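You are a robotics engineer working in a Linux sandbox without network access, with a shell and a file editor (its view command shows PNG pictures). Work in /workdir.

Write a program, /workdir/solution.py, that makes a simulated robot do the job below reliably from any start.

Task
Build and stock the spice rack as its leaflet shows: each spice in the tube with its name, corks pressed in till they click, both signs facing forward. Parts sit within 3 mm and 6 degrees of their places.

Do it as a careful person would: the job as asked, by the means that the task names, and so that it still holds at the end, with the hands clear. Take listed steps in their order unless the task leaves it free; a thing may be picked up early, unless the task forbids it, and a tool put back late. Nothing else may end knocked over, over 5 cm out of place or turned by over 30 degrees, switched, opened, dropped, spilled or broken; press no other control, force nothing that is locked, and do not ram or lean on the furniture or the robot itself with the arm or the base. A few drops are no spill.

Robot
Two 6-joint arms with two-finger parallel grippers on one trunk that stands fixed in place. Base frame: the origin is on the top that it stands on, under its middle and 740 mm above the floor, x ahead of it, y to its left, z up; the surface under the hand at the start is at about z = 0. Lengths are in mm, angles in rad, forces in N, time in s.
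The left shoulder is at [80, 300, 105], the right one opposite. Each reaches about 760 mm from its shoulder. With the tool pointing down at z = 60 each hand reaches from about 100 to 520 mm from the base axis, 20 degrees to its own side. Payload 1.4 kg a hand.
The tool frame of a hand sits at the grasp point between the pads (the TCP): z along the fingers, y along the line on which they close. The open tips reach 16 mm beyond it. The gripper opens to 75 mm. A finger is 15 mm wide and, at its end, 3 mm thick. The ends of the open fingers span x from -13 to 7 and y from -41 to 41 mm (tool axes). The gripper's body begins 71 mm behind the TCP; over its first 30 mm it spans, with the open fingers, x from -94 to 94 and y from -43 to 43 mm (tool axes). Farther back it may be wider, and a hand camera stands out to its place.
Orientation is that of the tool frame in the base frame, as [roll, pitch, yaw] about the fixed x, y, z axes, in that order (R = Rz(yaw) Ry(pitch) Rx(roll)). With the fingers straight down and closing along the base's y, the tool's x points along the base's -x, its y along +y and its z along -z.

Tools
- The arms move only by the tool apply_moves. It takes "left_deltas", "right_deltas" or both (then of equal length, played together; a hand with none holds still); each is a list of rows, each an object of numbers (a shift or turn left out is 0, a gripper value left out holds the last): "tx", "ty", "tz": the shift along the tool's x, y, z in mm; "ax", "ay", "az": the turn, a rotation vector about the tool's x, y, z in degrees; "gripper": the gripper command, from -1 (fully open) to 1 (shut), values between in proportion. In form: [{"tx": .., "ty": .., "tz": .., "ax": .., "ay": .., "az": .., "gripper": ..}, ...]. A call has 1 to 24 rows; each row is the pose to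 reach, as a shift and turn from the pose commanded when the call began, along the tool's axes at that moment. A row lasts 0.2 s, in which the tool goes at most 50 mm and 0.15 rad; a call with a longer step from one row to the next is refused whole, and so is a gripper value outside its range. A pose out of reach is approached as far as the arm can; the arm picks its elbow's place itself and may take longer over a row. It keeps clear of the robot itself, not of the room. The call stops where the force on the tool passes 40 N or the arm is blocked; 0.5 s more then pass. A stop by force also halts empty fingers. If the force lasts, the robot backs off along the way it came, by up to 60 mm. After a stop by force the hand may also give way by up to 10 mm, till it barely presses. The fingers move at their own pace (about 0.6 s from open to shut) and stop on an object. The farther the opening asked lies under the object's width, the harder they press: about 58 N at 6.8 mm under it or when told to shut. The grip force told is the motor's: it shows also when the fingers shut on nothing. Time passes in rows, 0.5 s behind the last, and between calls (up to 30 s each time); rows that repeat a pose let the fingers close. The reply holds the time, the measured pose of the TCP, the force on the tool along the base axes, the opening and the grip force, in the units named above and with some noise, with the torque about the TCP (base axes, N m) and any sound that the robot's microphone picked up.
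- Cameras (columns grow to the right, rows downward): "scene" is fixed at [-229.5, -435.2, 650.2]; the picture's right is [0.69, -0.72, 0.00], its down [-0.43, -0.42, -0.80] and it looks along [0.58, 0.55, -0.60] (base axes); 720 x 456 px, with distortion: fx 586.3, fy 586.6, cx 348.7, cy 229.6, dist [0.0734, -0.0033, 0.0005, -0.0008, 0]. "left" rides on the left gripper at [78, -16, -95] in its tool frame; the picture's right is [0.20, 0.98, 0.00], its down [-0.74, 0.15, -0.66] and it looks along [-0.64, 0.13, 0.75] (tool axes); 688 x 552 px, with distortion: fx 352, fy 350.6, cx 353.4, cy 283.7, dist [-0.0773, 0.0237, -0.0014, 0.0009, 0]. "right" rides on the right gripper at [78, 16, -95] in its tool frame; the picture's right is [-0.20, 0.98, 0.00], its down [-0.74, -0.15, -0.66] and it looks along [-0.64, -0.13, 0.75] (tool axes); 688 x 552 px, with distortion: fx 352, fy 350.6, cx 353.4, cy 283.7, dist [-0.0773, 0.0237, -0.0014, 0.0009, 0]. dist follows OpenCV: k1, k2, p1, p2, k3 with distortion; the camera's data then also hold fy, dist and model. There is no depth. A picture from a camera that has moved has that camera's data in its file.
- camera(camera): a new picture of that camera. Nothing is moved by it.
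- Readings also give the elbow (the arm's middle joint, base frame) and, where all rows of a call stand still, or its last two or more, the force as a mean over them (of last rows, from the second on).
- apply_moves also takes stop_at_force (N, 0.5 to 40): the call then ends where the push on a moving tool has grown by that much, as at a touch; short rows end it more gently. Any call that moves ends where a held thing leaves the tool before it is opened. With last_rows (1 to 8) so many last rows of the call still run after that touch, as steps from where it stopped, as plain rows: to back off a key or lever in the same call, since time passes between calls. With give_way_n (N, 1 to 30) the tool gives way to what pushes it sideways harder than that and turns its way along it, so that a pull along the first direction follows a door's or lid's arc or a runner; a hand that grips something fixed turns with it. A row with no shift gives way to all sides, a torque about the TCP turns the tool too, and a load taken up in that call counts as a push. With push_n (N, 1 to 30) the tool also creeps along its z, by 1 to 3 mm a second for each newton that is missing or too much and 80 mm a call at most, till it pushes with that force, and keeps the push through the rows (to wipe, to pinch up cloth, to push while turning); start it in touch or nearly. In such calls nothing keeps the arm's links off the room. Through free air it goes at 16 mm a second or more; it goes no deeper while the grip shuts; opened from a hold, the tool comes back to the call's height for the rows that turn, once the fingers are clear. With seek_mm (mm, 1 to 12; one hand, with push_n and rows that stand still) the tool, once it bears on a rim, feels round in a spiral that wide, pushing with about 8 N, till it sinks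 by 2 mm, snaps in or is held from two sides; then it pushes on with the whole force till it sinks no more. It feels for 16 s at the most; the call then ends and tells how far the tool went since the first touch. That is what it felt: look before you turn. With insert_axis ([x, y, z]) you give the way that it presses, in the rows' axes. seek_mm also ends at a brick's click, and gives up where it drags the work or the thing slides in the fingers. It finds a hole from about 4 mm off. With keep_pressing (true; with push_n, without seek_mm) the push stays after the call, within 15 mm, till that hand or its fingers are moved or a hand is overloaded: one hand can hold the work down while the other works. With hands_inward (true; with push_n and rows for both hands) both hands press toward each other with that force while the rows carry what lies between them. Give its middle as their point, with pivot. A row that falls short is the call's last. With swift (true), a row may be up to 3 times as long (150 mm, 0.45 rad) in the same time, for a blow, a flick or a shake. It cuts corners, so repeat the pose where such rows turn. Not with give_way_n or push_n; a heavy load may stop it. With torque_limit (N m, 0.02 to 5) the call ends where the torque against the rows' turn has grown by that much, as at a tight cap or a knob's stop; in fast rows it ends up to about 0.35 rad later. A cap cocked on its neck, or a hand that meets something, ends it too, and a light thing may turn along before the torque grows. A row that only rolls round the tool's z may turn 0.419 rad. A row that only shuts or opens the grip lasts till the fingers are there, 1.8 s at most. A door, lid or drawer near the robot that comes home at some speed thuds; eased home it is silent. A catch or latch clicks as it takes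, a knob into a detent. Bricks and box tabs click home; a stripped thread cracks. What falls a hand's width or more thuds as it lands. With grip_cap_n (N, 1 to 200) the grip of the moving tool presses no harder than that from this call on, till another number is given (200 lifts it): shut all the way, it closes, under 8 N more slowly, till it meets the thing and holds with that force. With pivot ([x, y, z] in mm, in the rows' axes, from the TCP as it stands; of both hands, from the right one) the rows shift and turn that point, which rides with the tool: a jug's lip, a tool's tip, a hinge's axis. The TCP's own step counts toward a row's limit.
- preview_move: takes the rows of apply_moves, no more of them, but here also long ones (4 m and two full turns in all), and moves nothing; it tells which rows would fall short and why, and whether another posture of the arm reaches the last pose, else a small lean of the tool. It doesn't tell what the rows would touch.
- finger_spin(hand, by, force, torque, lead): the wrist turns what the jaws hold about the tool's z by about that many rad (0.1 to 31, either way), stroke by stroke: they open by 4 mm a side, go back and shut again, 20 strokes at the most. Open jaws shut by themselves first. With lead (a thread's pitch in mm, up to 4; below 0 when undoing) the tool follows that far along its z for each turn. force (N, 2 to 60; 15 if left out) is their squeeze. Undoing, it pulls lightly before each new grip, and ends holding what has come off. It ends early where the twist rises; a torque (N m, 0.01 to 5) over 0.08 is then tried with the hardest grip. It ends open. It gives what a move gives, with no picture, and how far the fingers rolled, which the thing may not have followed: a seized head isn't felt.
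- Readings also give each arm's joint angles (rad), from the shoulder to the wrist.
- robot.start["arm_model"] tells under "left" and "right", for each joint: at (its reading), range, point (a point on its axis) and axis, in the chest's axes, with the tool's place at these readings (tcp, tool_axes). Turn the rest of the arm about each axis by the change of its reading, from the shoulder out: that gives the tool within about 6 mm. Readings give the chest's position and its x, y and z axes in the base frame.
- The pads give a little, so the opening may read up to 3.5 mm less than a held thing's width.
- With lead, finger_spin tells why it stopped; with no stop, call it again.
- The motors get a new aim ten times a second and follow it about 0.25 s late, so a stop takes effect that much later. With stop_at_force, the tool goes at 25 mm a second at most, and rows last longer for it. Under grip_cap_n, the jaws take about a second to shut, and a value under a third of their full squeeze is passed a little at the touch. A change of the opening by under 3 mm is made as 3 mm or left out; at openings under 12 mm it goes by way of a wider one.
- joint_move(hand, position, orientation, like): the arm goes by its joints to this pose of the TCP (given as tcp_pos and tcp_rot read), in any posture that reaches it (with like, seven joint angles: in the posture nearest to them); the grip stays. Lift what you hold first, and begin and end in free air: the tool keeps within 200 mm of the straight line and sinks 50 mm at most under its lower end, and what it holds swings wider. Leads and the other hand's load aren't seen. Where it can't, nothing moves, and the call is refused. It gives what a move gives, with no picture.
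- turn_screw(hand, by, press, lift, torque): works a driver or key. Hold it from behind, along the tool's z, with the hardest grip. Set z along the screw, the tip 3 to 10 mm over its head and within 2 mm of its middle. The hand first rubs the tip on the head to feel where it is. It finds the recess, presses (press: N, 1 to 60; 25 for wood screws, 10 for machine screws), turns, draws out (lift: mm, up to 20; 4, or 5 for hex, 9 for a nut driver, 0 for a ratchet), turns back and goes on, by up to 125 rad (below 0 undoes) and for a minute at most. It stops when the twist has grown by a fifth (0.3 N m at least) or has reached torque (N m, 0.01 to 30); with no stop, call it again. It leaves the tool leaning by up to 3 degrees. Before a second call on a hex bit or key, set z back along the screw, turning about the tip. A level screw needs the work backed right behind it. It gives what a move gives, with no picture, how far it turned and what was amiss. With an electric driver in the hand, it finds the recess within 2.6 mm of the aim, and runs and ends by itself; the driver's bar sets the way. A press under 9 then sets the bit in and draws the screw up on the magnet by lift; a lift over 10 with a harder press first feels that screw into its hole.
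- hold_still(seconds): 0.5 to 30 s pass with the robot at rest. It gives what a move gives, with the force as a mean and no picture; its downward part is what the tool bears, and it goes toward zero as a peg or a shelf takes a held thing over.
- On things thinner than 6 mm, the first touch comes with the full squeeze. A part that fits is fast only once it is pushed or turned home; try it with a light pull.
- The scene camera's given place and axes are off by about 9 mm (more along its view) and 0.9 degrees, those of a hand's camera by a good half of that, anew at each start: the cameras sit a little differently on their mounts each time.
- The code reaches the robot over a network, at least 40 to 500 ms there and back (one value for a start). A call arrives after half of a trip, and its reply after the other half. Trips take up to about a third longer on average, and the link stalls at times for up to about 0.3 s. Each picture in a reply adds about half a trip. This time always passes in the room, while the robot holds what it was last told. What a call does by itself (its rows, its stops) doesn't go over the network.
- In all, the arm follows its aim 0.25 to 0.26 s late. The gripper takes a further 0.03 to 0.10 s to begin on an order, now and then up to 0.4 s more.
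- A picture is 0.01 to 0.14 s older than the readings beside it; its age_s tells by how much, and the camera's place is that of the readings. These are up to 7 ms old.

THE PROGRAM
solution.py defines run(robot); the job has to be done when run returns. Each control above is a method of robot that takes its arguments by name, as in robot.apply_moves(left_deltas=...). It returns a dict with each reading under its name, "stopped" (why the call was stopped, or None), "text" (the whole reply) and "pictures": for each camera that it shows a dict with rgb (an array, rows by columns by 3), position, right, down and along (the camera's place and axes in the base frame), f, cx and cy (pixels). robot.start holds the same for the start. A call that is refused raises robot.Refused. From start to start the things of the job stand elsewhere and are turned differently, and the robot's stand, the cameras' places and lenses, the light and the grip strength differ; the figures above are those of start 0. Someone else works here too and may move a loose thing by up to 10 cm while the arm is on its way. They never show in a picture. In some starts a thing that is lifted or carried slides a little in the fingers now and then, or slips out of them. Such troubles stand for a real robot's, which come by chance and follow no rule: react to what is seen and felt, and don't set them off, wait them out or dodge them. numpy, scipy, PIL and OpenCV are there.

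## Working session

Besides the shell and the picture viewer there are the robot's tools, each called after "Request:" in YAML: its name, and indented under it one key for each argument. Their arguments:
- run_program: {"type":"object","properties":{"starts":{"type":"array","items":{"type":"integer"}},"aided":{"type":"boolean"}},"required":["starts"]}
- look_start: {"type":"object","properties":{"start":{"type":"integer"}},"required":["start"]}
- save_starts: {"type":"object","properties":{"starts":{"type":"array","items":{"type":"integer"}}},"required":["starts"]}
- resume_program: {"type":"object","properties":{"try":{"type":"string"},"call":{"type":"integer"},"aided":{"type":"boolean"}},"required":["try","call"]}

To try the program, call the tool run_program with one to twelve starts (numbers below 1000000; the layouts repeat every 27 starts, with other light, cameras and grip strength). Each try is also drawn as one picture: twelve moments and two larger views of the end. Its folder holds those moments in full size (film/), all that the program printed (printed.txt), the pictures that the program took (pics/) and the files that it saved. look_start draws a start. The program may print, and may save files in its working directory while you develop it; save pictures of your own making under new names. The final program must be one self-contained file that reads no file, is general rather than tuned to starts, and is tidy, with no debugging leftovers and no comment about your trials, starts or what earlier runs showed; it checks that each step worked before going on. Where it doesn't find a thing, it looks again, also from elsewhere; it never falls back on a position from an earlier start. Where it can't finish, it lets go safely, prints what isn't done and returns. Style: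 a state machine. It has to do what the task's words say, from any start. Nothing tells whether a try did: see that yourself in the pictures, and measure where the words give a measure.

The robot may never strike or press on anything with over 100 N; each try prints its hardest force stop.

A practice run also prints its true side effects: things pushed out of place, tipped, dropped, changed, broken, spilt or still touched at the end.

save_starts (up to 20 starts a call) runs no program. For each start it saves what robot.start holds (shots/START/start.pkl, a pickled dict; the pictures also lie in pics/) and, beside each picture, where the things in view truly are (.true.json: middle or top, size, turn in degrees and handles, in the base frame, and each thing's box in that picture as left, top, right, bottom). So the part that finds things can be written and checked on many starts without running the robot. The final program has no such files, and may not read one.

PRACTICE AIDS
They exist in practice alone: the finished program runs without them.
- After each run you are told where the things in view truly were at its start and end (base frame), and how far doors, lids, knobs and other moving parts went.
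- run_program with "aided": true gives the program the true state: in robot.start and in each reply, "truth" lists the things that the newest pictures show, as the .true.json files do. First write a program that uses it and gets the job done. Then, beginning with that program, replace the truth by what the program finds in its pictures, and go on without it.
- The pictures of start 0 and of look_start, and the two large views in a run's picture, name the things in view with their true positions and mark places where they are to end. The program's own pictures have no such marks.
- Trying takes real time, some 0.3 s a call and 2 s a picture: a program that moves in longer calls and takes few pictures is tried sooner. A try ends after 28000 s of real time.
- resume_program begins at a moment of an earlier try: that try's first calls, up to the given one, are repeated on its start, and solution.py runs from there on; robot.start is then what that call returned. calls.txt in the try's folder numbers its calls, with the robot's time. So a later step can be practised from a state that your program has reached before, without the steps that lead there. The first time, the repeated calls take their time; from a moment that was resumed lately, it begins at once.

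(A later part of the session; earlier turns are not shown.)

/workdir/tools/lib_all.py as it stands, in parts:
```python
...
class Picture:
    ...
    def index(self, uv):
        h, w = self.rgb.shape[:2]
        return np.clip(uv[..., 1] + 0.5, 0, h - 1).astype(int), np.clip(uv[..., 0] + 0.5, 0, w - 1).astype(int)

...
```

Request:
run_program:
  starts: [171,178,183,185,187,162,163,165,168,175,176,179]
  aided: false

```text
start 171: the program ran to its end; ended at 1566 s after 463 calls; force stops 0; side effects: cinnamon tube is still touched; picture: runs/032_start171/film.png
truly, at the start (base frame, mm): rack base middle [369.0, 267.0, 11.0], turned -110.0 degrees; top rail middle [172.0, 273.0, 6.0], turned 76.0 degrees; rack upright middle [377.0, 93.0, 42.0], turned -90.0 degrees; rack upright middle [377.0, 37.0, 42.0], turned -90.0 degrees; red-labelled tube middle [141.0, 440.0, 53.0], turned 54.0 degrees; long cinnamon bark middle [427.0, 449.0, 45.0], turned -90.0 degrees; blue-labelled tube middle [150.0, 555.0, 53.0], turned 76.0 degrees; vanilla pod bundle middle [337.0, 449.0, 47.0], turned -90.0 degrees; green-labelled tube middle [519.0, 503.0, 53.0], turned 178.0 degrees; lemongrass stalk middle [247.0, 449.0, 47.0], turned -90.0 degrees; header sign middle [451.0, 65.0, 90.0], turned -90.0 degrees; price sign middle [310.0, 65.0, 23.0], turned -90.0 degrees; cork stopper middle [160.0, -84.0, 13.0], turned -132.0 degrees; cork stopper middle [181.0, 51.0, 13.0], turned -75.0 degrees; cork stopper middle [249.0, -9.0, 13.0], turned 178.0 degrees; walnut mill box middle [402.0, -310.0, 67.0], turned -90.0 degrees
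truly, at the end (base frame, mm): rack base middle [369.0, 267.0, 11.0], turned -110.0 degrees; top rail middle [369.0, 267.0, 76.0], turned 70.0 degrees; rack upright middle [338.0, 182.0, 46.0], turned -110.0 degrees; rack upright middle [399.0, 352.0, 46.0], turned -109.0 degrees; red-labelled tube middle [388.0, 316.0, 142.0], turned 39.0 degrees; long cinnamon bark middle [427.0, 449.0, 45.0], turned -90.0 degrees; blue-labelled tube middle [150.0, 555.0, 53.0], turned 76.0 degrees; vanilla pod bundle middle [337.0, 449.0, 47.0], turned -90.0 degrees; green-labelled tube middle [519.0, 503.0, 53.0], turned 178.0 degrees; lemongrass stalk middle [247.0, 449.0, 47.0], turned -90.0 degrees; header sign middle [451.0, 65.0, 90.0], turned -90.0 degrees; price sign middle [310.0, 65.0, 23.0], turned -90.0 degrees; cork stopper middle [160.0, -84.0, 13.0], turned -132.0 degrees; cork stopper middle [181.0, 51.0, 13.0], turned -75.0 degrees; cork stopper middle [249.0, -9.0, 13.0], turned 178.0 degrees; rack leaflet middle [608.0, 244.0, 133.0], turned -93.0 degrees
left upright: in place
right upright: in place
top rail: in place
AIM: something is in the left arm's way
AIM: something is in the left arm's way
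AIM: something is in the left arm's way
AIM: something is in the left arm's way
AIM: something is in the left arm's way
AIM: something is in the left arm's way
AIM: something is in the left arm's way
AIM: something is in the left arm's way
AIM: something is in the left arm's way
AIM: something is in the left arm's way
AIM: something is in the left arm's way
ABORT dev limit

start 178: the simulator could not run this start; take another

start 183: the program ran to its end; ended at 1880 s after 596 calls; force stops 0; side effects: none; picture: runs/032_start183/film.png
truly, at the start (base frame, mm): rack base middle [370.0, 64.0, 11.0], turned -101.0 degrees; top rail middle [223.0, 21.0, 6.0], turned -89.0 degrees; rack upright middle [372.0, -114.0, 42.0], turned -92.0 degrees; rack upright middle [370.0, -170.0, 42.0], turned -92.0 degrees; red-labelled tube middle [61.0, 124.0, 53.0], turned 67.0 degrees; long cinnamon bark middle [434.0, 229.0, 45.0], turned -93.0 degrees; blue-labelled tube middle [370.0, 359.0, 53.0], turned 134.0 degrees; vanilla pod bundle middle [344.0, 233.0, 47.0], turned -93.0 degrees; green-labelled tube middle [119.0, 154.0, 53.0], turned -24.0 degrees; lemongrass stalk middle [254.0, 238.0, 47.0], turned -93.0 degrees; header sign middle [445.0, -144.0, 90.0], turned -92.0 degrees; price sign middle [304.0, -139.0, 23.0], turned -92.0 degrees; cork stopper middle [125.0, -153.0, 13.0], turned -126.0 degrees; cork stopper middle [116.0, 0.0, 13.0], turned -74.0 degrees; iron bridge middle [410.0, -315.0, 27.0], turned -90.0 degrees; burr spindle middle [465.0, -350.0, 64.0], turned -90.0 degrees
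truly, at the end (base frame, mm): rack base middle [370.0, 64.0, 11.0], turned -101.0 degrees; top rail middle [370.0, 64.0, 76.0], turned -101.0 degrees; rack upright middle [387.0, 152.0, 46.0], turned -101.0 degrees; rack upright middle [353.0, -24.0, 46.0], turned -101.0 degrees; red-labelled tube middle [379.0, 115.0, 63.0], turned 101.0 degrees; long cinnamon bark middle [378.0, 117.0, 54.0], turned -117.0 degrees; blue-labelled tube middle [370.0, 64.0, 63.0], turned 79.0 degrees; vanilla pod bundle middle [368.0, 65.0, 56.0], turned -115.0 degrees; green-labelled tube middle [359.0, 12.0, 63.0], turned -34.0 degrees; lemongrass stalk middle [361.0, 15.0, 56.0], turned -146.0 degrees; header sign middle [405.0, 56.0, 95.0], turned -101.0 degrees; price sign middle [336.0, 71.0, 28.0], turned -101.0 degrees; cork stopper middle [370.0, 64.0, 117.0], turned -46.0 degrees; cork stopper middle [379.0, 115.0, 117.0], turned -66.0 degrees; cork stopper middle [359.0, 12.0, 117.0], turned 15.0 degrees; napkin middle [128.0, 517.0, 17.0], its own corners [[145.0, 559.0, 1.0], [205.0, 531.0, 13.0], [173.0, 482.0, 10.0], [17.0, 543.0, 1.0]], 30% lying open
cork of the green tube: found
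left upright: in place
right upright: in place
top rail: in place
red tube: in place
blue tube: in place
green tube: in place
cinnamon: in place
vanilla: in place
lemongrass: in place
REACH: the cork of the red tube isn't where it was
cork of the red tube: found
cork of the blue tube: in place
cork of the green tube: in place
cork of the red tube: in place
price sign: in place
header sign: in place
The spice rack is built and stocked.

start 185: the program ran to its end; ended at 1813 s after 574 calls; force stops 0; side effects: none; picture: runs/032_start185/film.png
truly, at the start (base frame, mm): rack base middle [398.0, 364.0, 11.0], turned -94.0 degrees; top rail middle [156.0, 431.0, 6.0], turned 3.0 degrees; rack upright middle [363.0, 186.0, 42.0], turned -100.0 degrees; rack upright middle [354.0, 131.0, 42.0], turned -100.0 degrees; red-labelled tube middle [112.0, 498.0, 53.0], turned -172.0 degrees; long cinnamon bark middle [427.0, 549.0, 45.0], turned -90.0 degrees; blue-labelled tube middle [390.0, 658.0, 53.0], turned -83.0 degrees; vanilla pod bundle middle [337.0, 549.0, 47.0], turned -90.0 degrees; green-labelled tube middle [139.0, 549.0, 53.0], turned -28.0 degrees; header sign middle [431.0, 146.0, 90.0], turned -100.0 degrees; price sign middle [292.0, 170.0, 23.0], turned -100.0 degrees; cork stopper middle [221.0, 215.0, 13.0], turned 61.0 degrees; cork stopper middle [517.0, 109.0, 13.0], turned -15.0 degrees; cork stopper middle [190.0, 367.0, 13.0], turned -165.0 degrees; steel crank middle [367.0, -381.0, 9.0], turned -90.0 degrees; walnut mill box middle [402.0, -210.0, 67.0], turned -90.0 degrees
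truly, at the end (base frame, mm): rack base middle [398.0, 364.0, 11.0], turned -94.0 degrees; top rail middle [398.0, 364.0, 76.0], turned 86.0 degrees; rack upright middle [404.0, 454.0, 46.0], turned -94.0 degrees; rack upright middle [391.0, 274.0, 46.0], turned -94.0 degrees; red-labelled tube middle [401.0, 415.0, 63.0], turned 150.0 degrees; long cinnamon bark middle [400.0, 415.0, 54.0], turned -108.0 degrees; blue-labelled tube middle [398.0, 363.0, 63.0], turned -117.0 degrees; vanilla pod bundle middle [397.0, 363.0, 56.0], turned -123.0 degrees; green-labelled tube middle [394.0, 312.0, 63.0], turned -107.0 degrees; lemongrass stalk middle [391.0, 313.0, 56.0], turned -153.0 degrees; header sign middle [435.0, 361.0, 95.0], turned -94.0 degrees; price sign middle [363.0, 367.0, 28.0], turned -94.0 degrees; cork stopper middle [398.0, 363.0, 117.0], turned 103.0 degrees; cork stopper middle [401.0, 415.0, 117.0], turned -3.0 degrees; cork stopper middle [394.0, 312.0, 117.0], turned 74.0 degrees; filling stand middle [337.0, 580.0, 9.0], turned -90.0 degrees
left upright: in place
right upright: in place
top rail: in place
red tube: in place
blue tube: in place
green tube: in place
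cinnamon: in place
vanilla: in place
lemongrass: in place
cork of the red tube: in place
cork of the blue tube: in place
cork of the green tube: in place
price sign: in place
header sign: in place
The spice rack is built and stocked.

start 187: the program ran to its end; ended at 1664 s after 540 calls; force stops 0; side effects: none; picture: runs/032_start187/film.png
truly, at the start (base frame, mm): rack base middle [403.0, 73.0, 11.0], turned -95.0 degrees; top rail middle [248.0, 73.0, 6.0], turned -98.0 degrees; rack upright middle [377.0, -107.0, 42.0], turned -90.0 degrees; rack upright middle [377.0, -163.0, 42.0], turned -90.0 degrees; red-labelled tube middle [101.0, 158.0, 53.0], turned 67.0 degrees; long cinnamon bark middle [433.0, 230.0, 45.0], turned -93.0 degrees; blue-labelled tube middle [297.0, 356.0, 53.0], turned -14.0 degrees; vanilla pod bundle middle [343.0, 235.0, 47.0], turned -93.0 degrees; green-labelled tube middle [124.0, 66.0, 53.0], turned -155.0 degrees; lemongrass stalk middle [253.0, 240.0, 47.0], turned -93.0 degrees; header sign middle [451.0, -135.0, 90.0], turned -90.0 degrees; price sign middle [310.0, -135.0, 23.0], turned -90.0 degrees; cork stopper middle [101.0, 9.0, 13.0], turned 46.0 degrees; cork stopper middle [245.0, -100.0, 13.0], turned 1.0 degrees; cork stopper middle [256.0, -154.0, 13.0], turned -169.0 degrees; iron bridge middle [410.0, -315.0, 27.0], turned -90.0 degrees
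truly, at the end (base frame, mm): rack base middle [403.0, 73.0, 11.0], turned -95.0 degrees; top rail middle [403.0, 73.0, 76.0], turned -95.0 degrees; rack upright middle [411.0, 163.0, 46.0], turned -95.0 degrees; rack upright middle [395.0, -16.0, 46.0], turned -95.0 degrees; red-labelled tube middle [407.0, 125.0, 63.0], turned 77.0 degrees; long cinnamon bark middle [407.0, 125.0, 54.0], turned -109.0 degrees; blue-labelled tube middle [403.0, 73.0, 63.0], turned -63.0 degrees; vanilla pod bundle middle [405.0, 73.0, 56.0], turned -109.0 degrees; green-labelled tube middle [398.0, 21.0, 63.0], turned -116.0 degrees; lemongrass stalk middle [399.0, 21.0, 56.0], turned -155.0 degrees; header sign middle [439.0, 69.0, 95.0], turned -95.0 degrees; price sign middle [368.0, 76.0, 28.0], turned -95.0 degrees; cork stopper middle [407.0, 125.0, 117.0], turned -64.0 degrees; cork stopper middle [398.0, 21.0, 117.0], turned 11.0 degrees; cork stopper middle [403.0, 73.0, 117.0], turned 153.0 degrees; napkin middle [128.0, 517.0, 17.0], its own corners [[145.0, 559.0, 1.0], [205.0, 531.0, 13.0], [173.0, 482.0, 10.0], [17.0, 543.0, 1.0]], 30% lying open
left upright: in place
right upright: in place
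top rail: in place
red tube: in place
blue tube: in place
green tube: in place
cinnamon: in place
vanilla: in place
lemongrass: in place
cork of the red tube: in place
cork of the blue tube: in place
cork of the green tube: in place
price sign: in place
header sign: in place
The spice rack is built and stocked.

start 162: the program ran to its end; ended at 1848 s after 579 calls; force stops 0; side effects: none; picture: runs/032_start162/film.png
truly, at the start (base frame, mm): rack base middle [405.0, 62.0, 11.0], turned -81.0 degrees; top rail middle [188.0, 114.0, 6.0], turned 159.0 degrees; rack upright middle [339.0, -115.0, 42.0], turned -82.0 degrees; rack upright middle [346.0, -171.0, 42.0], turned -82.0 degrees; red-labelled tube middle [369.0, 361.0, 53.0], turned 61.0 degrees; long cinnamon bark middle [436.0, 243.0, 45.0], turned -89.0 degrees; blue-labelled tube middle [435.0, 303.0, 58.0], turned -89.0 degrees; vanilla pod bundle middle [346.0, 242.0, 47.0], turned -89.0 degrees; green-labelled tube middle [124.0, 221.0, 53.0], turned -127.0 degrees; lemongrass stalk middle [256.0, 241.0, 47.0], turned -89.0 degrees; header sign middle [416.0, -133.0, 90.0], turned -82.0 degrees; price sign middle [276.0, -152.0, 23.0], turned -82.0 degrees; cork stopper middle [218.0, -3.0, 13.0], turned -83.0 degrees; cork stopper middle [133.0, -118.0, 13.0], turned -126.0 degrees; cork stopper middle [144.0, -56.0, 13.0], turned -90.0 degrees; iron bridge middle [410.0, -315.0, 27.0], turned -90.0 degrees
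truly, at the end (base frame, mm): rack base middle [406.0, 62.0, 11.0], turned -81.0 degrees; top rail middle [406.0, 62.0, 76.0], turned 99.0 degrees; rack upright middle [391.0, 151.0, 46.0], turned -81.0 degrees; rack upright middle [420.0, -26.0, 46.0], turned -81.0 degrees; red-labelled tube middle [397.0, 113.0, 63.0], turned 26.0 degrees; long cinnamon bark middle [397.0, 113.0, 54.0], turned -96.0 degrees; blue-labelled tube middle [406.0, 62.0, 63.0], turned -125.0 degrees; vanilla pod bundle middle [407.0, 62.0, 56.0], turned -110.0 degrees; green-labelled tube middle [414.0, 11.0, 63.0], turned 168.0 degrees; lemongrass stalk middle [415.0, 9.0, 56.0], turned -141.0 degrees; header sign middle [442.0, 67.0, 95.0], turned -81.0 degrees; price sign middle [370.0, 56.0, 28.0], turned -81.0 degrees; cork stopper middle [397.0, 113.0, 117.0], turned -59.0 degrees; cork stopper middle [414.0, 11.0, 117.0], turned -57.0 degrees; cork stopper middle [406.0, 62.0, 117.0], turned -64.0 degrees; napkin middle [128.0, 517.0, 17.0], its own corners [[145.0, 559.0, 1.0], [205.0, 531.0, 13.0], [173.0, 482.0, 10.0], [17.0, 543.0, 1.0]], 30% lying open
left upright: in place
right upright: in place
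top rail: in place
red tube: in place
blue tube: in place
green tube: in place
cinnamon: in place
vanilla: in place
lemongrass: in place
cork of the red tube: in place
cork of the blue tube: in place
cork of the green tube: in place
price sign: in place
header sign: in place
The spice rack is built and stocked.

start 163: the program ran to its end; ended at 1603 s after 537 calls; force stops 0; side effects: none; picture: runs/032_start163/film.png
truly, at the start (base frame, mm): rack base middle [396.0, 180.0, 11.0], turned -78.0 degrees; top rail middle [166.0, 106.0, 6.0], turned 170.0 degrees; rack upright middle [372.0, -65.0, 42.0], turned -78.0 degrees; red-labelled tube middle [137.0, 399.0, 53.0], turned -97.0 degrees; long cinnamon bark middle [427.0, 349.0, 45.0], turned -90.0 degrees; blue-labelled tube middle [381.0, 463.0, 53.0], turned 5.0 degrees; vanilla pod bundle middle [337.0, 349.0, 47.0], turned -90.0 degrees; green-labelled tube middle [293.0, 203.0, 53.0], turned 147.0 degrees; lemongrass stalk middle [247.0, 349.0, 47.0], turned -90.0 degrees; header sign middle [438.0, -22.0, 90.0], turned -78.0 degrees; price sign middle [301.0, -52.0, 23.0], turned -78.0 degrees; cork stopper middle [180.0, -38.0, 13.0], turned -60.0 degrees; cork stopper middle [231.0, -95.0, 13.0], turned 14.0 degrees; cork stopper middle [148.0, -173.0, 13.0], turned 99.0 degrees; burr spindle middle [465.0, -250.0, 64.0], turned -90.0 degrees; iron bridge middle [410.0, -215.0, 27.0], turned -90.0 degrees
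truly, at the end (base frame, mm): rack base middle [396.0, 180.0, 11.0], turned -78.0 degrees; top rail middle [395.0, 180.0, 76.0], turned 102.0 degrees; rack upright middle [377.0, 268.0, 46.0], turned -78.0 degrees; rack upright middle [414.0, 92.0, 46.0], turned -78.0 degrees; red-labelled tube middle [384.0, 230.0, 63.0], turned 145.0 degrees; long cinnamon bark middle [385.0, 231.0, 54.0], turned -107.0 degrees; blue-labelled tube middle [395.0, 180.0, 63.0], turned -41.0 degrees; vanilla pod bundle middle [395.0, 179.0, 56.0], turned -123.0 degrees; green-labelled tube middle [406.0, 129.0, 63.0], turned 144.0 degrees; lemongrass stalk middle [407.0, 129.0, 56.0], turned -167.0 degrees; header sign middle [431.0, 187.0, 95.0], turned -78.0 degrees; price sign middle [361.0, 172.0, 28.0], turned -78.0 degrees; cork stopper middle [384.0, 230.0, 117.0], turned -33.0 degrees; cork stopper middle [395.0, 180.0, 117.0], turned 41.0 degrees; cork stopper middle [406.0, 129.0, 117.0], turned -173.0 degrees; filling stand middle [337.0, 380.0, 9.0], turned -90.0 degrees
left upright: in place
right upright: in place
top rail: in place
red tube: in place
blue tube: in place
green tube: in place
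cinnamon: in place
vanilla: in place
lemongrass: in place
cork of the red tube: in place
cork of the blue tube: in place
GRASP: the left arm didn't get through: it fell short
cork of the green tube: in place
price sign: in place
header sign: in place
The spice rack is built and stocked.

start 165: the program ran to its end; ended at 4431 s after 1102 calls; force stops 0; side effects: cinnamon tube is still touched; picture: runs/032_start165/film.png
truly, at the start (base frame, mm): rack base middle [383.0, 358.0, 11.0], turned -99.0 degrees; top rail middle [227.0, 361.0, 6.0], turned -90.0 degrees; rack upright middle [377.0, 193.0, 42.0], turned -90.0 degrees; rack upright middle [377.0, 137.0, 42.0], turned -90.0 degrees; red-labelled tube middle [307.0, 669.0, 53.0], turned -18.0 degrees; long cinnamon bark middle [427.0, 549.0, 45.0], turned -90.0 degrees; blue-labelled tube middle [122.0, 507.0, 53.0], turned -133.0 degrees; vanilla pod bundle middle [337.0, 549.0, 47.0], turned -90.0 degrees; green-labelled tube middle [178.0, 535.0, 53.0], turned -1.0 degrees; lemongrass stalk middle [247.0, 549.0, 47.0], turned -90.0 degrees; header sign middle [451.0, 165.0, 90.0], turned -90.0 degrees; price sign middle [310.0, 165.0, 23.0], turned -90.0 degrees; cork stopper middle [236.0, 202.0, 13.0], turned 108.0 degrees; cork stopper middle [218.0, 83.0, 13.0], turned -20.0 degrees; cork stopper middle [521.0, 125.0, 13.0], turned 24.0 degrees; steel crank middle [367.0, -381.0, 9.0], turned -90.0 degrees
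truly, at the end (base frame, mm): rack base middle [383.0, 358.0, 11.0], turned -99.0 degrees; top rail middle [389.0, 405.0, 65.0], turned -99.0 degrees; rack upright middle [369.0, 269.0, 46.0], turned -99.0 degrees; rack upright middle [397.0, 451.0, 47.0], turned -99.0 degrees; red-labelled tube middle [388.0, 404.0, 116.0], turned -98.0 degrees; long cinnamon bark middle [427.0, 549.0, 45.0], turned -90.0 degrees; blue-labelled tube middle [122.0, 507.0, 53.0], turned -133.0 degrees; vanilla pod bundle middle [337.0, 549.0, 47.0], turned -90.0 degrees; green-labelled tube middle [178.0, 535.0, 53.0], turned -1.0 degrees; lemongrass stalk middle [247.0, 549.0, 47.0], turned -90.0 degrees; header sign middle [451.0, 165.0, 90.0], turned -90.0 degrees; price sign middle [310.0, 165.0, 23.0], turned -90.0 degrees; cork stopper middle [236.0, 202.0, 13.0], turned 108.0 degrees; cork stopper middle [218.0, 83.0, 13.0], turned -20.0 degrees; cork stopper middle [521.0, 125.0, 13.0], turned 24.0 degrees; rack leaflet middle [608.0, 435.0, 133.0], turned -88.0 degrees
cork of the green tube: not found
cork of the green tube: found
left upright: in place
right upright: in place
CARRY: the left arm didn't get through: stopped in row 5 (left hand): the held thing left the tool; the commanded pose is now the measured one
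top rail: found
CARRY: the left arm didn't get through: stopped in row 6 (left hand): the held thing left the tool; the commanded pose is now the measured one
top rail: found
top rail: found
top rail: found
REACH: the top rail isn't where it was
top rail: found
REACH: the top rail isn't where it was
top rail: found
top rail: not seen in place
AIM: the rack isn't where it was
rack base: found
AIM: the red tube doesn't go in
AIM: the red tube doesn't go in
AIM: the red tube doesn't go in
AIM: the red tube doesn't go in
AIM: the red tube doesn't go in
ABORT dev limit

start 168: the program ran to its end; ended at 2232 s after 633 calls; force stops 0; side effects: none; picture: runs/032_start168/film.png
truly, at the start (base frame, mm): rack base middle [376.0, 388.0, 11.0], turned -107.0 degrees; top rail middle [203.0, 378.0, 6.0], turned -55.0 degrees; rack upright middle [375.0, 204.0, 42.0], turned -91.0 degrees; rack upright middle [374.0, 148.0, 42.0], turned -91.0 degrees; red-labelled tube middle [92.0, 531.0, 53.0], turned 87.0 degrees; long cinnamon bark middle [409.0, 561.0, 45.0], turned -93.0 degrees; blue-labelled tube middle [338.0, 670.0, 53.0], turned -169.0 degrees; vanilla pod bundle middle [319.0, 566.0, 47.0], turned -93.0 degrees; green-labelled tube middle [78.0, 459.0, 53.0], turned -144.0 degrees; lemongrass stalk middle [229.0, 571.0, 47.0], turned -93.0 degrees; header sign middle [448.0, 174.0, 90.0], turned -91.0 degrees; price sign middle [307.0, 177.0, 23.0], turned -91.0 degrees; cork stopper middle [234.0, 122.0, 13.0], turned 118.0 degrees; cork stopper middle [122.0, 93.0, 13.0], turned -150.0 degrees; steel crank middle [367.0, -381.0, 9.0], turned -90.0 degrees; card stand middle [379.0, 176.0, 20.0], turned -91.0 degrees
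truly, at the end (base frame, mm): rack base middle [376.0, 388.0, 11.0], turned -107.0 degrees; top rail middle [376.0, 389.0, 76.0], turned 73.0 degrees; rack upright middle [350.0, 302.0, 46.0], turned -107.0 degrees; rack upright middle [402.0, 474.0, 46.0], turned -107.0 degrees; red-labelled tube middle [392.0, 438.0, 63.0], turned 26.0 degrees; long cinnamon bark middle [391.0, 437.0, 54.0], turned -105.0 degrees; blue-labelled tube middle [377.0, 387.0, 63.0], turned 160.0 degrees; vanilla pod bundle middle [375.0, 388.0, 56.0], turned -120.0 degrees; green-labelled tube middle [362.0, 338.0, 63.0], turned 110.0 degrees; lemongrass stalk middle [362.0, 338.0, 56.0], turned -151.0 degrees; header sign middle [411.0, 378.0, 95.0], turned -107.0 degrees; price sign middle [342.0, 398.0, 28.0], turned -107.0 degrees; cork stopper middle [392.0, 438.0, 117.0], turned 102.0 degrees; cork stopper middle [377.0, 387.0, 117.0], turned -63.0 degrees; cork stopper middle [362.0, 338.0, 117.0], turned 41.0 degrees; filling stand middle [320.0, 597.0, 9.0], turned -93.0 degrees
cork of the blue tube: found
left upright: in place
right upright: in place
top rail: in place
red tube: in place
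blue tube: in place
green tube: in place
cinnamon: in place
vanilla: in place
lemongrass: in place
cork of the red tube: in place
cork of the blue tube: in place
cork of the green tube: in place
price sign: in place
header sign: in place
The spice rack is built and stocked.

start 175: the program ran to its end; ended at 1778 s after 586 calls; force stops 0; side effects: none; picture: runs/032_start175/film.png
truly, at the start (base frame, mm): rack base middle [353.0, 95.0, 11.0], turned -93.0 degrees; top rail middle [254.0, 84.0, 6.0], turned -93.0 degrees; rack upright middle [338.0, -113.0, 42.0], turned -86.0 degrees; rack upright middle [342.0, -169.0, 42.0], turned -86.0 degrees; red-labelled tube middle [144.0, 130.0, 53.0], turned 102.0 degrees; long cinnamon bark middle [430.0, 265.0, 45.0], turned -92.0 degrees; blue-labelled tube middle [439.0, 84.0, 53.0], turned -100.0 degrees; vanilla pod bundle middle [340.0, 268.0, 47.0], turned -92.0 degrees; green-labelled tube middle [149.0, 216.0, 53.0], turned -38.0 degrees; lemongrass stalk middle [250.0, 272.0, 47.0], turned -92.0 degrees; header sign middle [413.0, -136.0, 90.0], turned -86.0 degrees; price sign middle [273.0, -146.0, 23.0], turned -86.0 degrees; cork stopper middle [149.0, -151.0, 13.0], turned 142.0 degrees; cork stopper middle [168.0, -53.0, 13.0], turned 17.0 degrees; cork stopper middle [175.0, 39.0, 13.0], turned 43.0 degrees; iron bridge middle [410.0, -315.0, 27.0], turned -90.0 degrees
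truly, at the end (base frame, mm): rack base middle [353.0, 95.0, 11.0], turned -93.0 degrees; top rail middle [353.0, 95.0, 76.0], turned -93.0 degrees; rack upright middle [348.0, 6.0, 46.0], turned -93.0 degrees; rack upright middle [357.0, 185.0, 46.0], turned 87.0 degrees; red-labelled tube middle [354.0, 147.0, 63.0], turned 100.0 degrees; long cinnamon bark middle [355.0, 148.0, 54.0], turned -122.0 degrees; blue-labelled tube middle [352.0, 96.0, 63.0], turned -116.0 degrees; vanilla pod bundle middle [353.0, 96.0, 56.0], turned -121.0 degrees; green-labelled tube middle [350.0, 43.0, 63.0], turned -86.0 degrees; lemongrass stalk middle [349.0, 44.0, 56.0], turned -167.0 degrees; header sign middle [389.0, 93.0, 95.0], turned -93.0 degrees; price sign middle [317.0, 97.0, 28.0], turned -93.0 degrees; cork stopper middle [350.0, 43.0, 117.0], turned -146.0 degrees; cork stopper middle [354.0, 147.0, 117.0], turned 31.0 degrees; cork stopper middle [352.0, 96.0, 117.0], turned 57.0 degrees; napkin middle [128.0, 517.0, 17.0], its own corners [[145.0, 559.0, 1.0], [205.0, 531.0, 13.0], [173.0, 482.0, 10.0], [17.0, 543.0, 1.0]], 30% lying open
GRASP: a pose is out of the left arm's reach
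RECOVER: a pose is out of the left arm's reach
right upright: in place
left upright: in place
top rail: in place
red tube: in place
blue tube: in place
green tube: in place
cinnamon: in place
vanilla: in place
lemongrass: in place
cork of the red tube: in place
cork of the blue tube: in place
cork of the green tube: in place
price sign: in place
header sign: in place
The spice rack is built and stocked.

start 176: the program ran to its end; ended at 2162 s after 614 calls; force stops 0; side effects: none; picture: runs/032_start176/film.png
truly, at the start (base frame, mm): rack base middle [388.0, 279.0, 11.0], turned -91.0 degrees; top rail middle [260.0, 263.0, 6.0], turned -70.0 degrees; rack upright middle [377.0, 93.0, 42.0], turned -90.0 degrees; rack upright middle [377.0, 37.0, 42.0], turned -90.0 degrees; red-labelled tube middle [100.0, 451.0, 53.0], turned -113.0 degrees; long cinnamon bark middle [416.0, 439.0, 45.0], turned -92.0 degrees; blue-labelled tube middle [456.0, 561.0, 53.0], turned -114.0 degrees; vanilla pod bundle middle [326.0, 442.0, 47.0], turned -92.0 degrees; green-labelled tube middle [337.0, 564.0, 53.0], turned -92.0 degrees; lemongrass stalk middle [236.0, 444.0, 47.0], turned -92.0 degrees; header sign middle [451.0, 65.0, 90.0], turned -90.0 degrees; price sign middle [310.0, 65.0, 23.0], turned -90.0 degrees; cork stopper middle [139.0, 146.0, 13.0], turned 176.0 degrees; cork stopper middle [211.0, -60.0, 13.0], turned 136.0 degrees; cork stopper middle [109.0, 34.0, 13.0], turned 32.0 degrees; walnut mill box middle [402.0, -310.0, 67.0], turned -90.0 degrees
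truly, at the end (base frame, mm): rack base middle [387.0, 278.0, 11.0], turned -91.0 degrees; top rail middle [388.0, 279.0, 76.0], turned -92.0 degrees; rack upright middle [385.0, 188.0, 46.0], turned -91.0 degrees; rack upright middle [390.0, 368.0, 46.0], turned -92.0 degrees; red-labelled tube middle [389.0, 330.0, 63.0], turned 127.0 degrees; long cinnamon bark middle [388.0, 330.0, 54.0], turned -105.0 degrees; blue-labelled tube middle [388.0, 278.0, 63.0], turned -145.0 degrees; vanilla pod bundle middle [387.0, 279.0, 56.0], turned -120.0 degrees; green-labelled tube middle [386.0, 226.0, 63.0], turned -152.0 degrees; lemongrass stalk middle [386.0, 227.0, 56.0], turned -150.0 degrees; header sign middle [415.0, 233.0, 108.0], turned -89.0 degrees; price sign middle [352.0, 278.0, 28.0], turned -91.0 degrees; cork stopper middle [386.0, 226.0, 117.0], turned 130.0 degrees; cork stopper middle [389.0, 330.0, 117.0], turned -135.0 degrees; cork stopper middle [388.0, 278.0, 117.0], turned 136.0 degrees; filling stand middle [327.0, 473.0, 9.0], turned -92.0 degrees
left upright: in place
right upright: in place
top rail: in place
red tube: in place
blue tube: in place
green tube: in place
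cinnamon: in place
vanilla: in place
lemongrass: in place
cork of the red tube: in place
cork of the blue tube: in place
cork of the green tube: in place
price sign: in place
header sign: in place
The spice rack is built and stocked.

start 179: the program ran to its end; ended at 2896 s after 862 calls; force stops 0; side effects: none; picture: runs/032_start179/film.png
truly, at the start (base frame, mm): rack base middle [394.0, 94.0, 11.0], turned -96.0 degrees; top rail middle [255.0, 84.0, 6.0], turned -100.0 degrees; rack upright middle [342.0, -90.0, 42.0], turned -95.0 degrees; rack upright middle [337.0, -146.0, 42.0], turned -95.0 degrees; red-labelled tube middle [166.0, 315.0, 53.0], turned -120.0 degrees; long cinnamon bark middle [427.0, 249.0, 45.0], turned -90.0 degrees; blue-labelled tube middle [538.0, 359.0, 53.0], turned 173.0 degrees; vanilla pod bundle middle [337.0, 249.0, 47.0], turned -90.0 degrees; green-labelled tube middle [174.0, 166.0, 53.0], turned -158.0 degrees; lemongrass stalk middle [247.0, 249.0, 47.0], turned -90.0 degrees; header sign middle [413.0, -125.0, 90.0], turned -95.0 degrees; price sign middle [273.0, -112.0, 23.0], turned -95.0 degrees; cork stopper middle [80.0, -100.0, 13.0], turned -97.0 degrees; cork stopper middle [139.0, -36.0, 13.0], turned 50.0 degrees; cork stopper middle [161.0, -187.0, 13.0], turned 157.0 degrees; iron bridge middle [410.0, -315.0, 27.0], turned -90.0 degrees
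truly, at the end (base frame, mm): rack base middle [394.0, 93.0, 11.0], turned -97.0 degrees; top rail middle [394.0, 93.0, 76.0], turned -97.0 degrees; rack upright middle [404.0, 182.0, 46.0], turned -97.0 degrees; rack upright middle [383.0, 4.0, 46.0], turned -97.0 degrees; red-labelled tube middle [400.0, 145.0, 63.0], turned 173.0 degrees; long cinnamon bark middle [401.0, 145.0, 54.0], turned -112.0 degrees; blue-labelled tube middle [395.0, 93.0, 63.0], turned 122.0 degrees; vanilla pod bundle middle [396.0, 93.0, 56.0], turned -111.0 degrees; green-labelled tube middle [388.0, 42.0, 63.0], turned 165.0 degrees; lemongrass stalk middle [390.0, 41.0, 56.0], turned -142.0 degrees; header sign middle [430.0, 88.0, 95.0], turned -97.0 degrees; price sign middle [359.0, 97.0, 28.0], turned -97.0 degrees; cork stopper middle [395.0, 93.0, 117.0], turned -12.0 degrees; cork stopper middle [400.0, 145.0, 117.0], turned 73.0 degrees; cork stopper middle [388.0, 42.0, 117.0], turned 150.0 degrees; napkin middle [128.0, 517.0, 17.0], its own corners [[145.0, 559.0, 1.0], [205.0, 531.0, 13.0], [173.0, 482.0, 10.0], [17.0, 543.0, 1.0]], 30% lying open
left upright: in place
right upright: in place
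top rail: in place
red tube: in place
blue tube: in place
green tube: in place
cinnamon: in place
vanilla: in place
lemongrass: in place
cork of the red tube: in place
cork of the blue tube: in place
cork of the green tube: in place
price sign: in place
header sign: in place
INSPECT: the header sign isn't in its place
header sign: in place
INSPECT: the header sign isn't in its place
header sign: in place
The spice rack is built and stocked. Not seen in place: header sign.
```

```bash
cd /workdir; grep -v -E "follow lag" runs/032_start171/trace.txt | sed -n '/^REACH.*red tube/,$p' | head -60
```

```text
REACH #181 t515 r549 red tube [141.7 441.1   1. ]
   pic 185
    spot         sup 0.80 n 201 [-0.1 -0.4  1.  -0.1  0.4  0. ] w2.5
GRASP #185 t530 r554 red tube
   pic 191
    spot         sup 0.81 n 201 [-0.3 -0.  -0.1  0.2  0.2  0. ] w1.5
   gap 26.6
   pic 198
    look_at_grip sup 0.83 n 155 [ 0.  -0.1 -0.1  0.5 -0.1 -0.2] w2.5
CARRY #198 t570 r566 red tube
AIM #200 t578 r571 red tube 0
   pic 201
    look_at_grip sup 0.82 n 156 [ 0.1  0.1 -0.1 -0.   0.   0. ] w2.5
    locate_holder sup 0.87 n 229 [ 0.7  1.   0.2 -0.2  0.2  0.2] w2.5
   pic 205
    look_at_grip sup 0.82 n 156 [-0.2 -0.   0.3 -0.1  0.1  0.1] w2.5
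    locate_holder sup 0.86 n 233 [ 0.7  0.5  0.5 -0.2  0.2  0.2] w2.5
  TROUBLE something is in the left arm's way
RECOVER #208 t612 r590 red tube
   gap 26.6
REPLAN #211 t615 r592 red tube
   plan red tube l20(0.0,3.0) cpu80
CARRY #211 t615 r592 red tube
AIM #212 t617 r593 red tube 0
   pic 213
    look_at_grip sup 0.81 n 155 [ 0.   0.1 -0.1 -0.1  0.   0. ] w2.5
    locate_holder sup 0.87 n 194 [ 0.8  0.7  0.4 -0.1  0.2  0.1] w2.5
   pic 217
    look_at_grip sup 0.78 n 156 [-0.   0.  -0.  -0.1  0.   0. ] w2.5
    locate_holder sup 0.87 n 199 [ 0.6  1.5  0.4 -0.1  0.2  0.2] w2.5
  TROUBLE something is in the left arm's way
RECOVER #220 t651 r612 red tube
   gap 26.6
REPLAN #223 t654 r614 red tube
   plan red tube l20(0.0,3.0) cpu80
CARRY #223 t654 r614 red tube
AIM #224 t657 r615 red tube 0
   pic 225
    look_at_grip sup 0.78 n 156 [ 0.1 -0.1 -0.2 -0.1 -0.1  0. ] w2.5
    locate_holder sup 0.87 n 300 [ 0.5  0.8  0.8 -0.3  0.2  0.3] w2.5
   pic 229
    look_at_grip sup 0.76 n 156 [-0.   0.   0.1 -0.  -0.1  0. ] w2.5
    locate_holder sup 0.87 n 309 [ 0.7  0.8  0.7 -0.3  0.2  0.3] w2.5
  TROUBLE something is in the left arm's way
RECOVER #232 t690 r632 red tube
   gap 26.6
REPLAN #235 t694 r634 red tube
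   plan red tube l20(0.0,3.0) cpu81
CARRY #235 t694 r634 red tube
AIM #236 t697 r636 red tube 0
   pic 237
    look_at_grip sup 0.79 n 156 [-0.  -0.  -0.1 -0.1  0.1  0. ] w2.5
    locate_holder sup 0.86 n 173 [ 0.5  1.   0.  -0.1  0.2  0.1] w2.5
  TROUBLE something is in the left arm's way
RECOVER #240 t713 r645 red tube
   gap 26.5
REPLAN #243 t717 r647 red tube
   plan red tube l20(0.0,3.2) cpu82
CARRY #243 t717 r647 red tube
AIM #244 t720 r649 red tube 0
```

```bash
cd /workdir && grep -v -E "follow lag" runs/032_start176/trace.txt | sed -n '/^REACH.*header/,$p' | grep -v -E "judge:(left|right|top|red|blue|green|cinn|van|lem|cork|price)" | head -120
```

```text
REACH #514 t1797 r1212 header sign [452.5  65.8   3.5]
   pic 517
    locate_holder sup 0.79 n 144 [-1.2 -1.4 -0.8 -0.1  0.2 -0.4] w2.5
   lean spo 1.0
    spot_sign    sup 0.62 n  69 [ 0.2  0.   0.1 -0.2  0.1  0. ] w1
GRASP #517 t1810 r1216 header sign
   pic 522
    locate_holder sup 0.75 n 235 [ 0.1  0.5 -0.2 -0.2  0.  -0.1] w2.5
   lean spo 1.0
    spot_sign    sup 0.47 n 120 [ 0.4 -0.1  0.1 -0.2 -0.2  0.1] w1
   gap 2.1
   pic 528
    look_at_grip sup 0.71 n 128 [-1.6  0.3 -0.8  0.1 -0.2  0.1] w2.5
CARRY #528 t1845 r1228 header sign
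AIM #529 t1851 r1231 header sign 0
   pic 530
    look_at_grip sup 0.68 n 130 [ 0.9 -0.1 -0.4  0.1 -0.3  0.1] w2.5
    locate_holder sup 0.59 n 171 [-1.  -1.3 -0.3  0.   0.1  0.2] w2.5
   pic 533
    look_at_grip sup 0.87 n 128 [-0.5 -0.2 -0.4 -0.   0.4 -0. ] w2.5
    locate_holder sup 0.66 n 165 [-0.8 -1.2 -0.6 -0.   0.1  0.2] w2.5
   sink 11.0 True [-0.3  4.9 11.3  6.  -0.2  0.1] [-5.  -0.6]
   sink 6.0 True [ 0.3  0.3  4.5  0.5 -0.2  0. ] [ 2.4 -0.6]
   sink -2 True [-0.3 -1.8  0.1  0.  -0.3  0. ] [ 2.4 -0.6]
   pic 541
    look_at_grip sup 0.82 n  97 [ 0.2 -0.1 -0.5  0.   0.  -0.1] w2.5
    locate_holder sup 0.59 n 153 [-0.5 -1.4 -0.4  0.   0.2 -0. ] w2.5
    gauge_sign   sup 0.55 n  93 [ 0.1  0.1 -0.1 -0.   0.   0.1] w1.5
    gauge_sign   sup 0.82 n  96 [-0.2 -0.3  1.1  0.2 -0.1  0. ] w1.5
    gauge_sign   sup 0.83 n  96 [-0.  -0.   0.6  0.  -0.   0. ] w1.5
    gauge_sign   sup 0.84 n  96 [ 0.1  0.2  0.  -0.1  0.1 -0. ] w1.5
    gauge_sign   sup 0.53 n  97 [0.1 0.  0.  0.  0.  0.1] w1.5
    gauge_sign   sup 0.70 n  99 [ 0.1  0.1 -0.1 -0.   0.   0.1] w1.5
    gauge_sign   sup 0.56 n 102 [ 0.   0.  -0.1 -0.1  0.  -0. ] w1.5
    gauge_sign   sup 0.58 n 102 [ 0.1  0.  -0.  -0.   0.   0. ] w1.5
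    gauge_sign   sup 0.62 n 128 [ 0.1  0.   0.1  0.  -0.   0. ] w1.5
    gauge_sign   sup 0.62 n 127 [ 0.  -0.   0.1  0.1 -0.   0. ] w1.5
   pressed [-0.2 -1.9  1.5  0.  -0.4  0.3]
BALANCE #541 t1905 r1267 header sign
   pic 547
    locate_holder sup 0.59 n 145 [-1.3 -1.6 -0.9  0.1  0.2  0.1] w2.5
   lean bal -2.9
    balance      sup 0.78 n  95 [ 1.5 -0.2  0.2 -0.3 -0.3 -0.3] w1
   gap 2.1
   pic 555
    locate_holder sup 0.62 n 141 [-1.2 -1.1 -1.2  0.1  0.3  0.1] w2.5
   lean bal -3.0
    balance      sup 0.75 n  93 [ 1.1 -0.1  0.2 -0.3 -0.3 -0.2] w1
   gap 2.1
   pic 563
    locate_holder sup 0.67 n 142 [ 0.1 -1.3  0.1 -0.1  0.1 -0.2] w2.5
   lean bal -5.6
    balance      sup 0.35 n  89 [-0.7  0.1  0.  -0.1 -0.2  0. ] w1
   gap 2.1
   pic 571
    locate_holder sup 0.61 n 141 [-0.8 -0.6 -0.6  0.1  0.2  0.1] w2.5
   lean bal -4.4
    balance      sup 0.78 n  93 [ 1.2 -0.3  0.3 -0.4 -0.4 -0.3] w1
   gap 2.1
   pic 579
    locate_holder sup 0.64 n 145 [-0.9 -1.3 -1.3 -0.   0.3 -0. ] w2.5
   lean bal -2.9
    balance      sup 0.77 n  90 [ 0.3 -0.1  0.2 -0.2 -0.4 -0.1] w1
   gap 2.1
   pic 587
    locate_holder sup 0.66 n 144 [-1.4 -1.3 -1.2  0.   0.3 -0. ] w2.5
   lean bal -6.5
    balance      sup 0.55 n  89 [ 0.9 -0.2 -0.1 -0.   0.2 -0.2] w1
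   gap 2.1
   pic 595
    locate_holder sup 0.64 n 144 [-1.3 -1.6 -1.   0.   0.3  0. ] w2.5
   lean bal -2.6
    balance      sup 0.36 n  90 [ 0.2 -0.   0.   0.  -0.   0. ] w1
   gap 2.1
   pic 603
    locate_holder sup 0.68 n 144 [ 0.1 -1.6  0.2 -0.1  0.1 -0.2] w2.5
   lean bal -1.4
    balance      sup 0.39 n  87 [ 0.1 -0.   0.  -0.1 -0.1 -0. ] w1
RELEASE #603 t2126 r1390 header sign
CHECK #605 t2133 r1394 header sign
   pic 606
    locate_holder sup 0.53 n 158 [-0.5 -0.8 -0.4 -0.1  0.1  0. ] w2.5
   lean jud 5.2
    judge:header sign sup 0.43 n  12 [-0.1  0.   0.  -0.1 -0.   0. ] w1
    locate_holder sup 0.54 n 158 [-0.4 -0.8 -0.4 -0.1  0.1  0. ] w2.5
   lean jud 5.2
    judge:header sign sup 0.43 n  12 [-0.1  0.   0.  -0.1 -0.   0. ] w1
INSPECT #606 t2133 r1396 header sign
   pic 609
   pic 611
   pic 613
    locate_holder sup 0.64 n 425 [-0.4  0.5  0.6 -0.3  0.  -0.1] w2.5
   lean jud 1.8
   lean jud -6.7
    judge:header sign sup 0.22 n  80 [-0.2  0.   0.1 -0.  -0.1  0. ] w1
    locate_holder sup 0.62 n 447 [ 0.9  2.   0.  -0.1  0.2 -0.2] w2.5
   lean jud 0.2
   lean jud -1.5
    judge:header sign sup 0.36 n  82 [ 0.1  0.   0.3 -0.1  0.   0. ] w1
    locate_holder sup 0.59 n 482 [ 0.7  2.3 -1.2  0.2  0.1 -0.1] w2.5
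   lean jud 1.2
   lean jud 1.9
    judge:header sign sup 0.38 n  86 [ 0.1 -0.1 -0.5  0.3 -0.   0. ] w1
END t2161 r1410 cpu142 mem357 calls614
```

```bash
cd /workdir && cat tools/mk.py; python tools/mk.py 032_start176:541,555,563,587,595,603,606,609,613
```

```text
import sys
from PIL import Image
fs=[f'/workdir/runs/{a.split(":")[0]}/mk/{int(n):03d}.jpg' for a in sys.argv[1:] for n in a.split(':')[1].split(',')]
c=min(len(fs),3) if len(fs)!=4 else 2;r=-(-len(fs)//c);W=Image.new('RGB',(688*c,552*r))
for k,f in enumerate(fs): W.paste(Image.open(f),(688*(k%c),552*(k//c)))
s=min(1,1380/W.width,830/W.height);W.resize((int(W.width*s),int(W.height*s)),Image.LANCZOS).save('/workdir/view/a.png')Traceback (most recent call last):
  File "/workdir/tools/mk.py", line 5, in <module>
    for k,f in enumerate(fs): W.paste(Image.open(f),(688*(k%c),552*(k//c)))
                                      ~~~~~~~~~~^^^
    fp = builtins.open(filename, "rb")
FileNotFoundError: [Errno 2] No such file or directory: '/workdir/runs/032_start176/mk/609.jpg'
```

View /workdir/view/a.png

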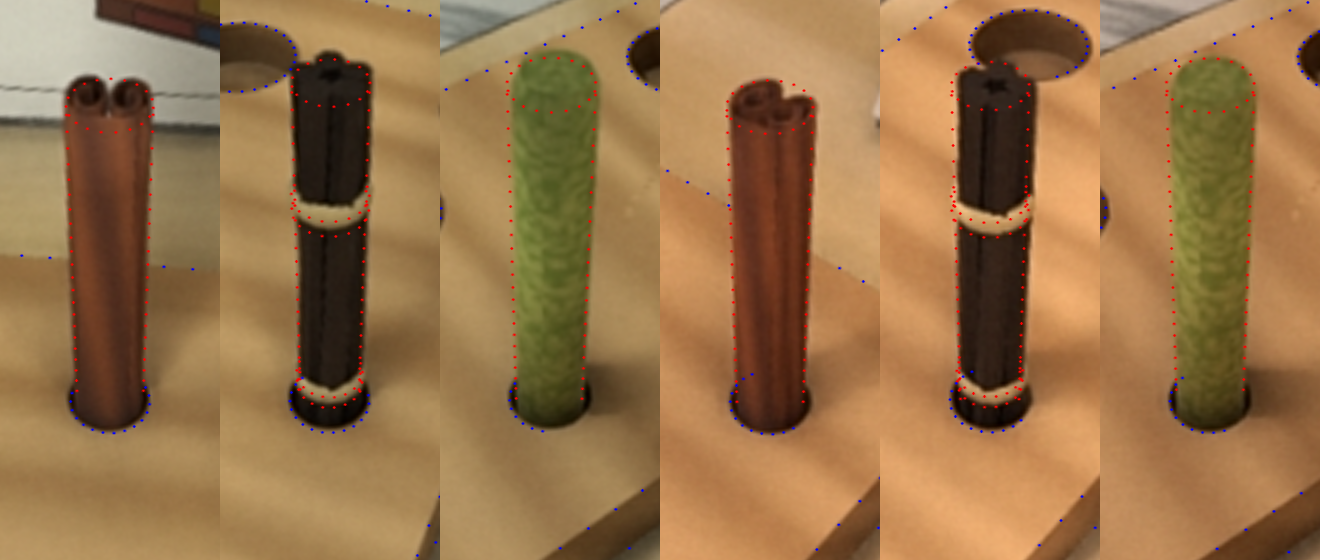

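View /workdir/runs/032_start176/film.png

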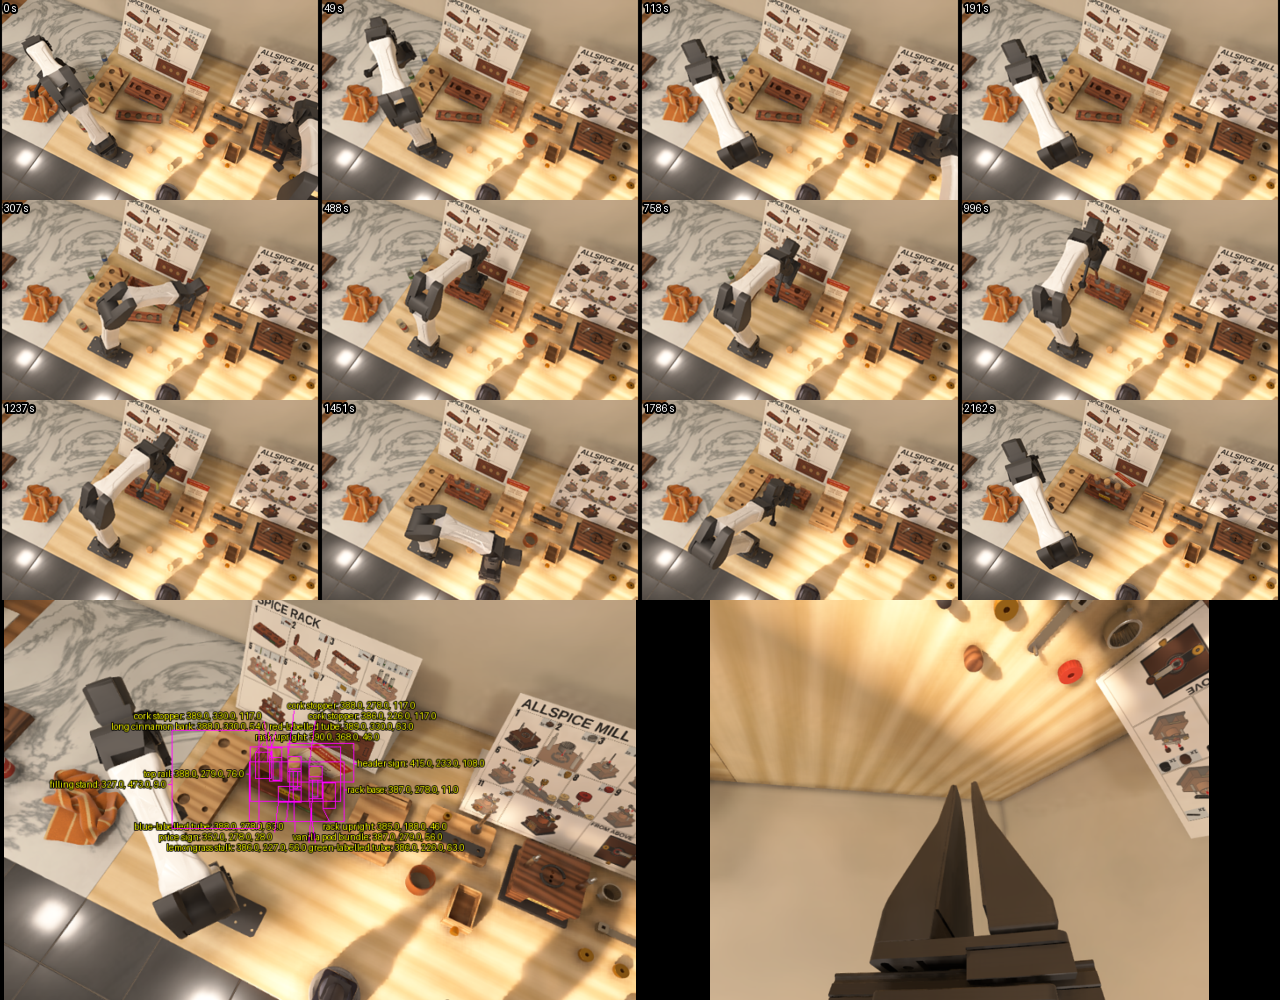

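```bash
cd /workdir && cat > tools/mk.py <<'E'
import sys,os,glob
from PIL import Image
def get(run,n):
    D=f'/workdir/runs/{run}';f=f'{D}/mk/{n:03d}.jpg'
    if os.path.exists(f): return Image.open(f)
    ns=sorted(int(f.split('/')[-1][:-4]) for f in glob.glob(D+'/pd/*.pkl'))
    fs=sorted((f for f in glob.glob(D+'/pics/*.png') if '/000_' not in f),key=lambda f:int(f.split('/')[-1].split('_')[0]))
    return Image.open(fs[ns.index(n)]).convert('RGB').rotate(180)
fs=[get(a.split(":")[0],int(n)) for a in sys.argv[1:] for n in a.split(':')[1].split(',')]
c=min(len(fs),3) if len(fs)!=4 else 2;r=-(-len(fs)//c);W=Image.new('RGB',(688*c,552*r))
for k,f in enumerate(fs): W.paste(f,(688*(k%c),552*(k//c)))
s=min(1,1380/W.width,(830 if r<3 else 1100)/W.height);W.resize((int(W.width*s),int(W.height*s)),Image.LANCZOS).save('/workdir/view/a.png')
E
python tools/mk.py 032_start176:541,555,563,587,595,603,606,609,613
```

```text
(no output)
```

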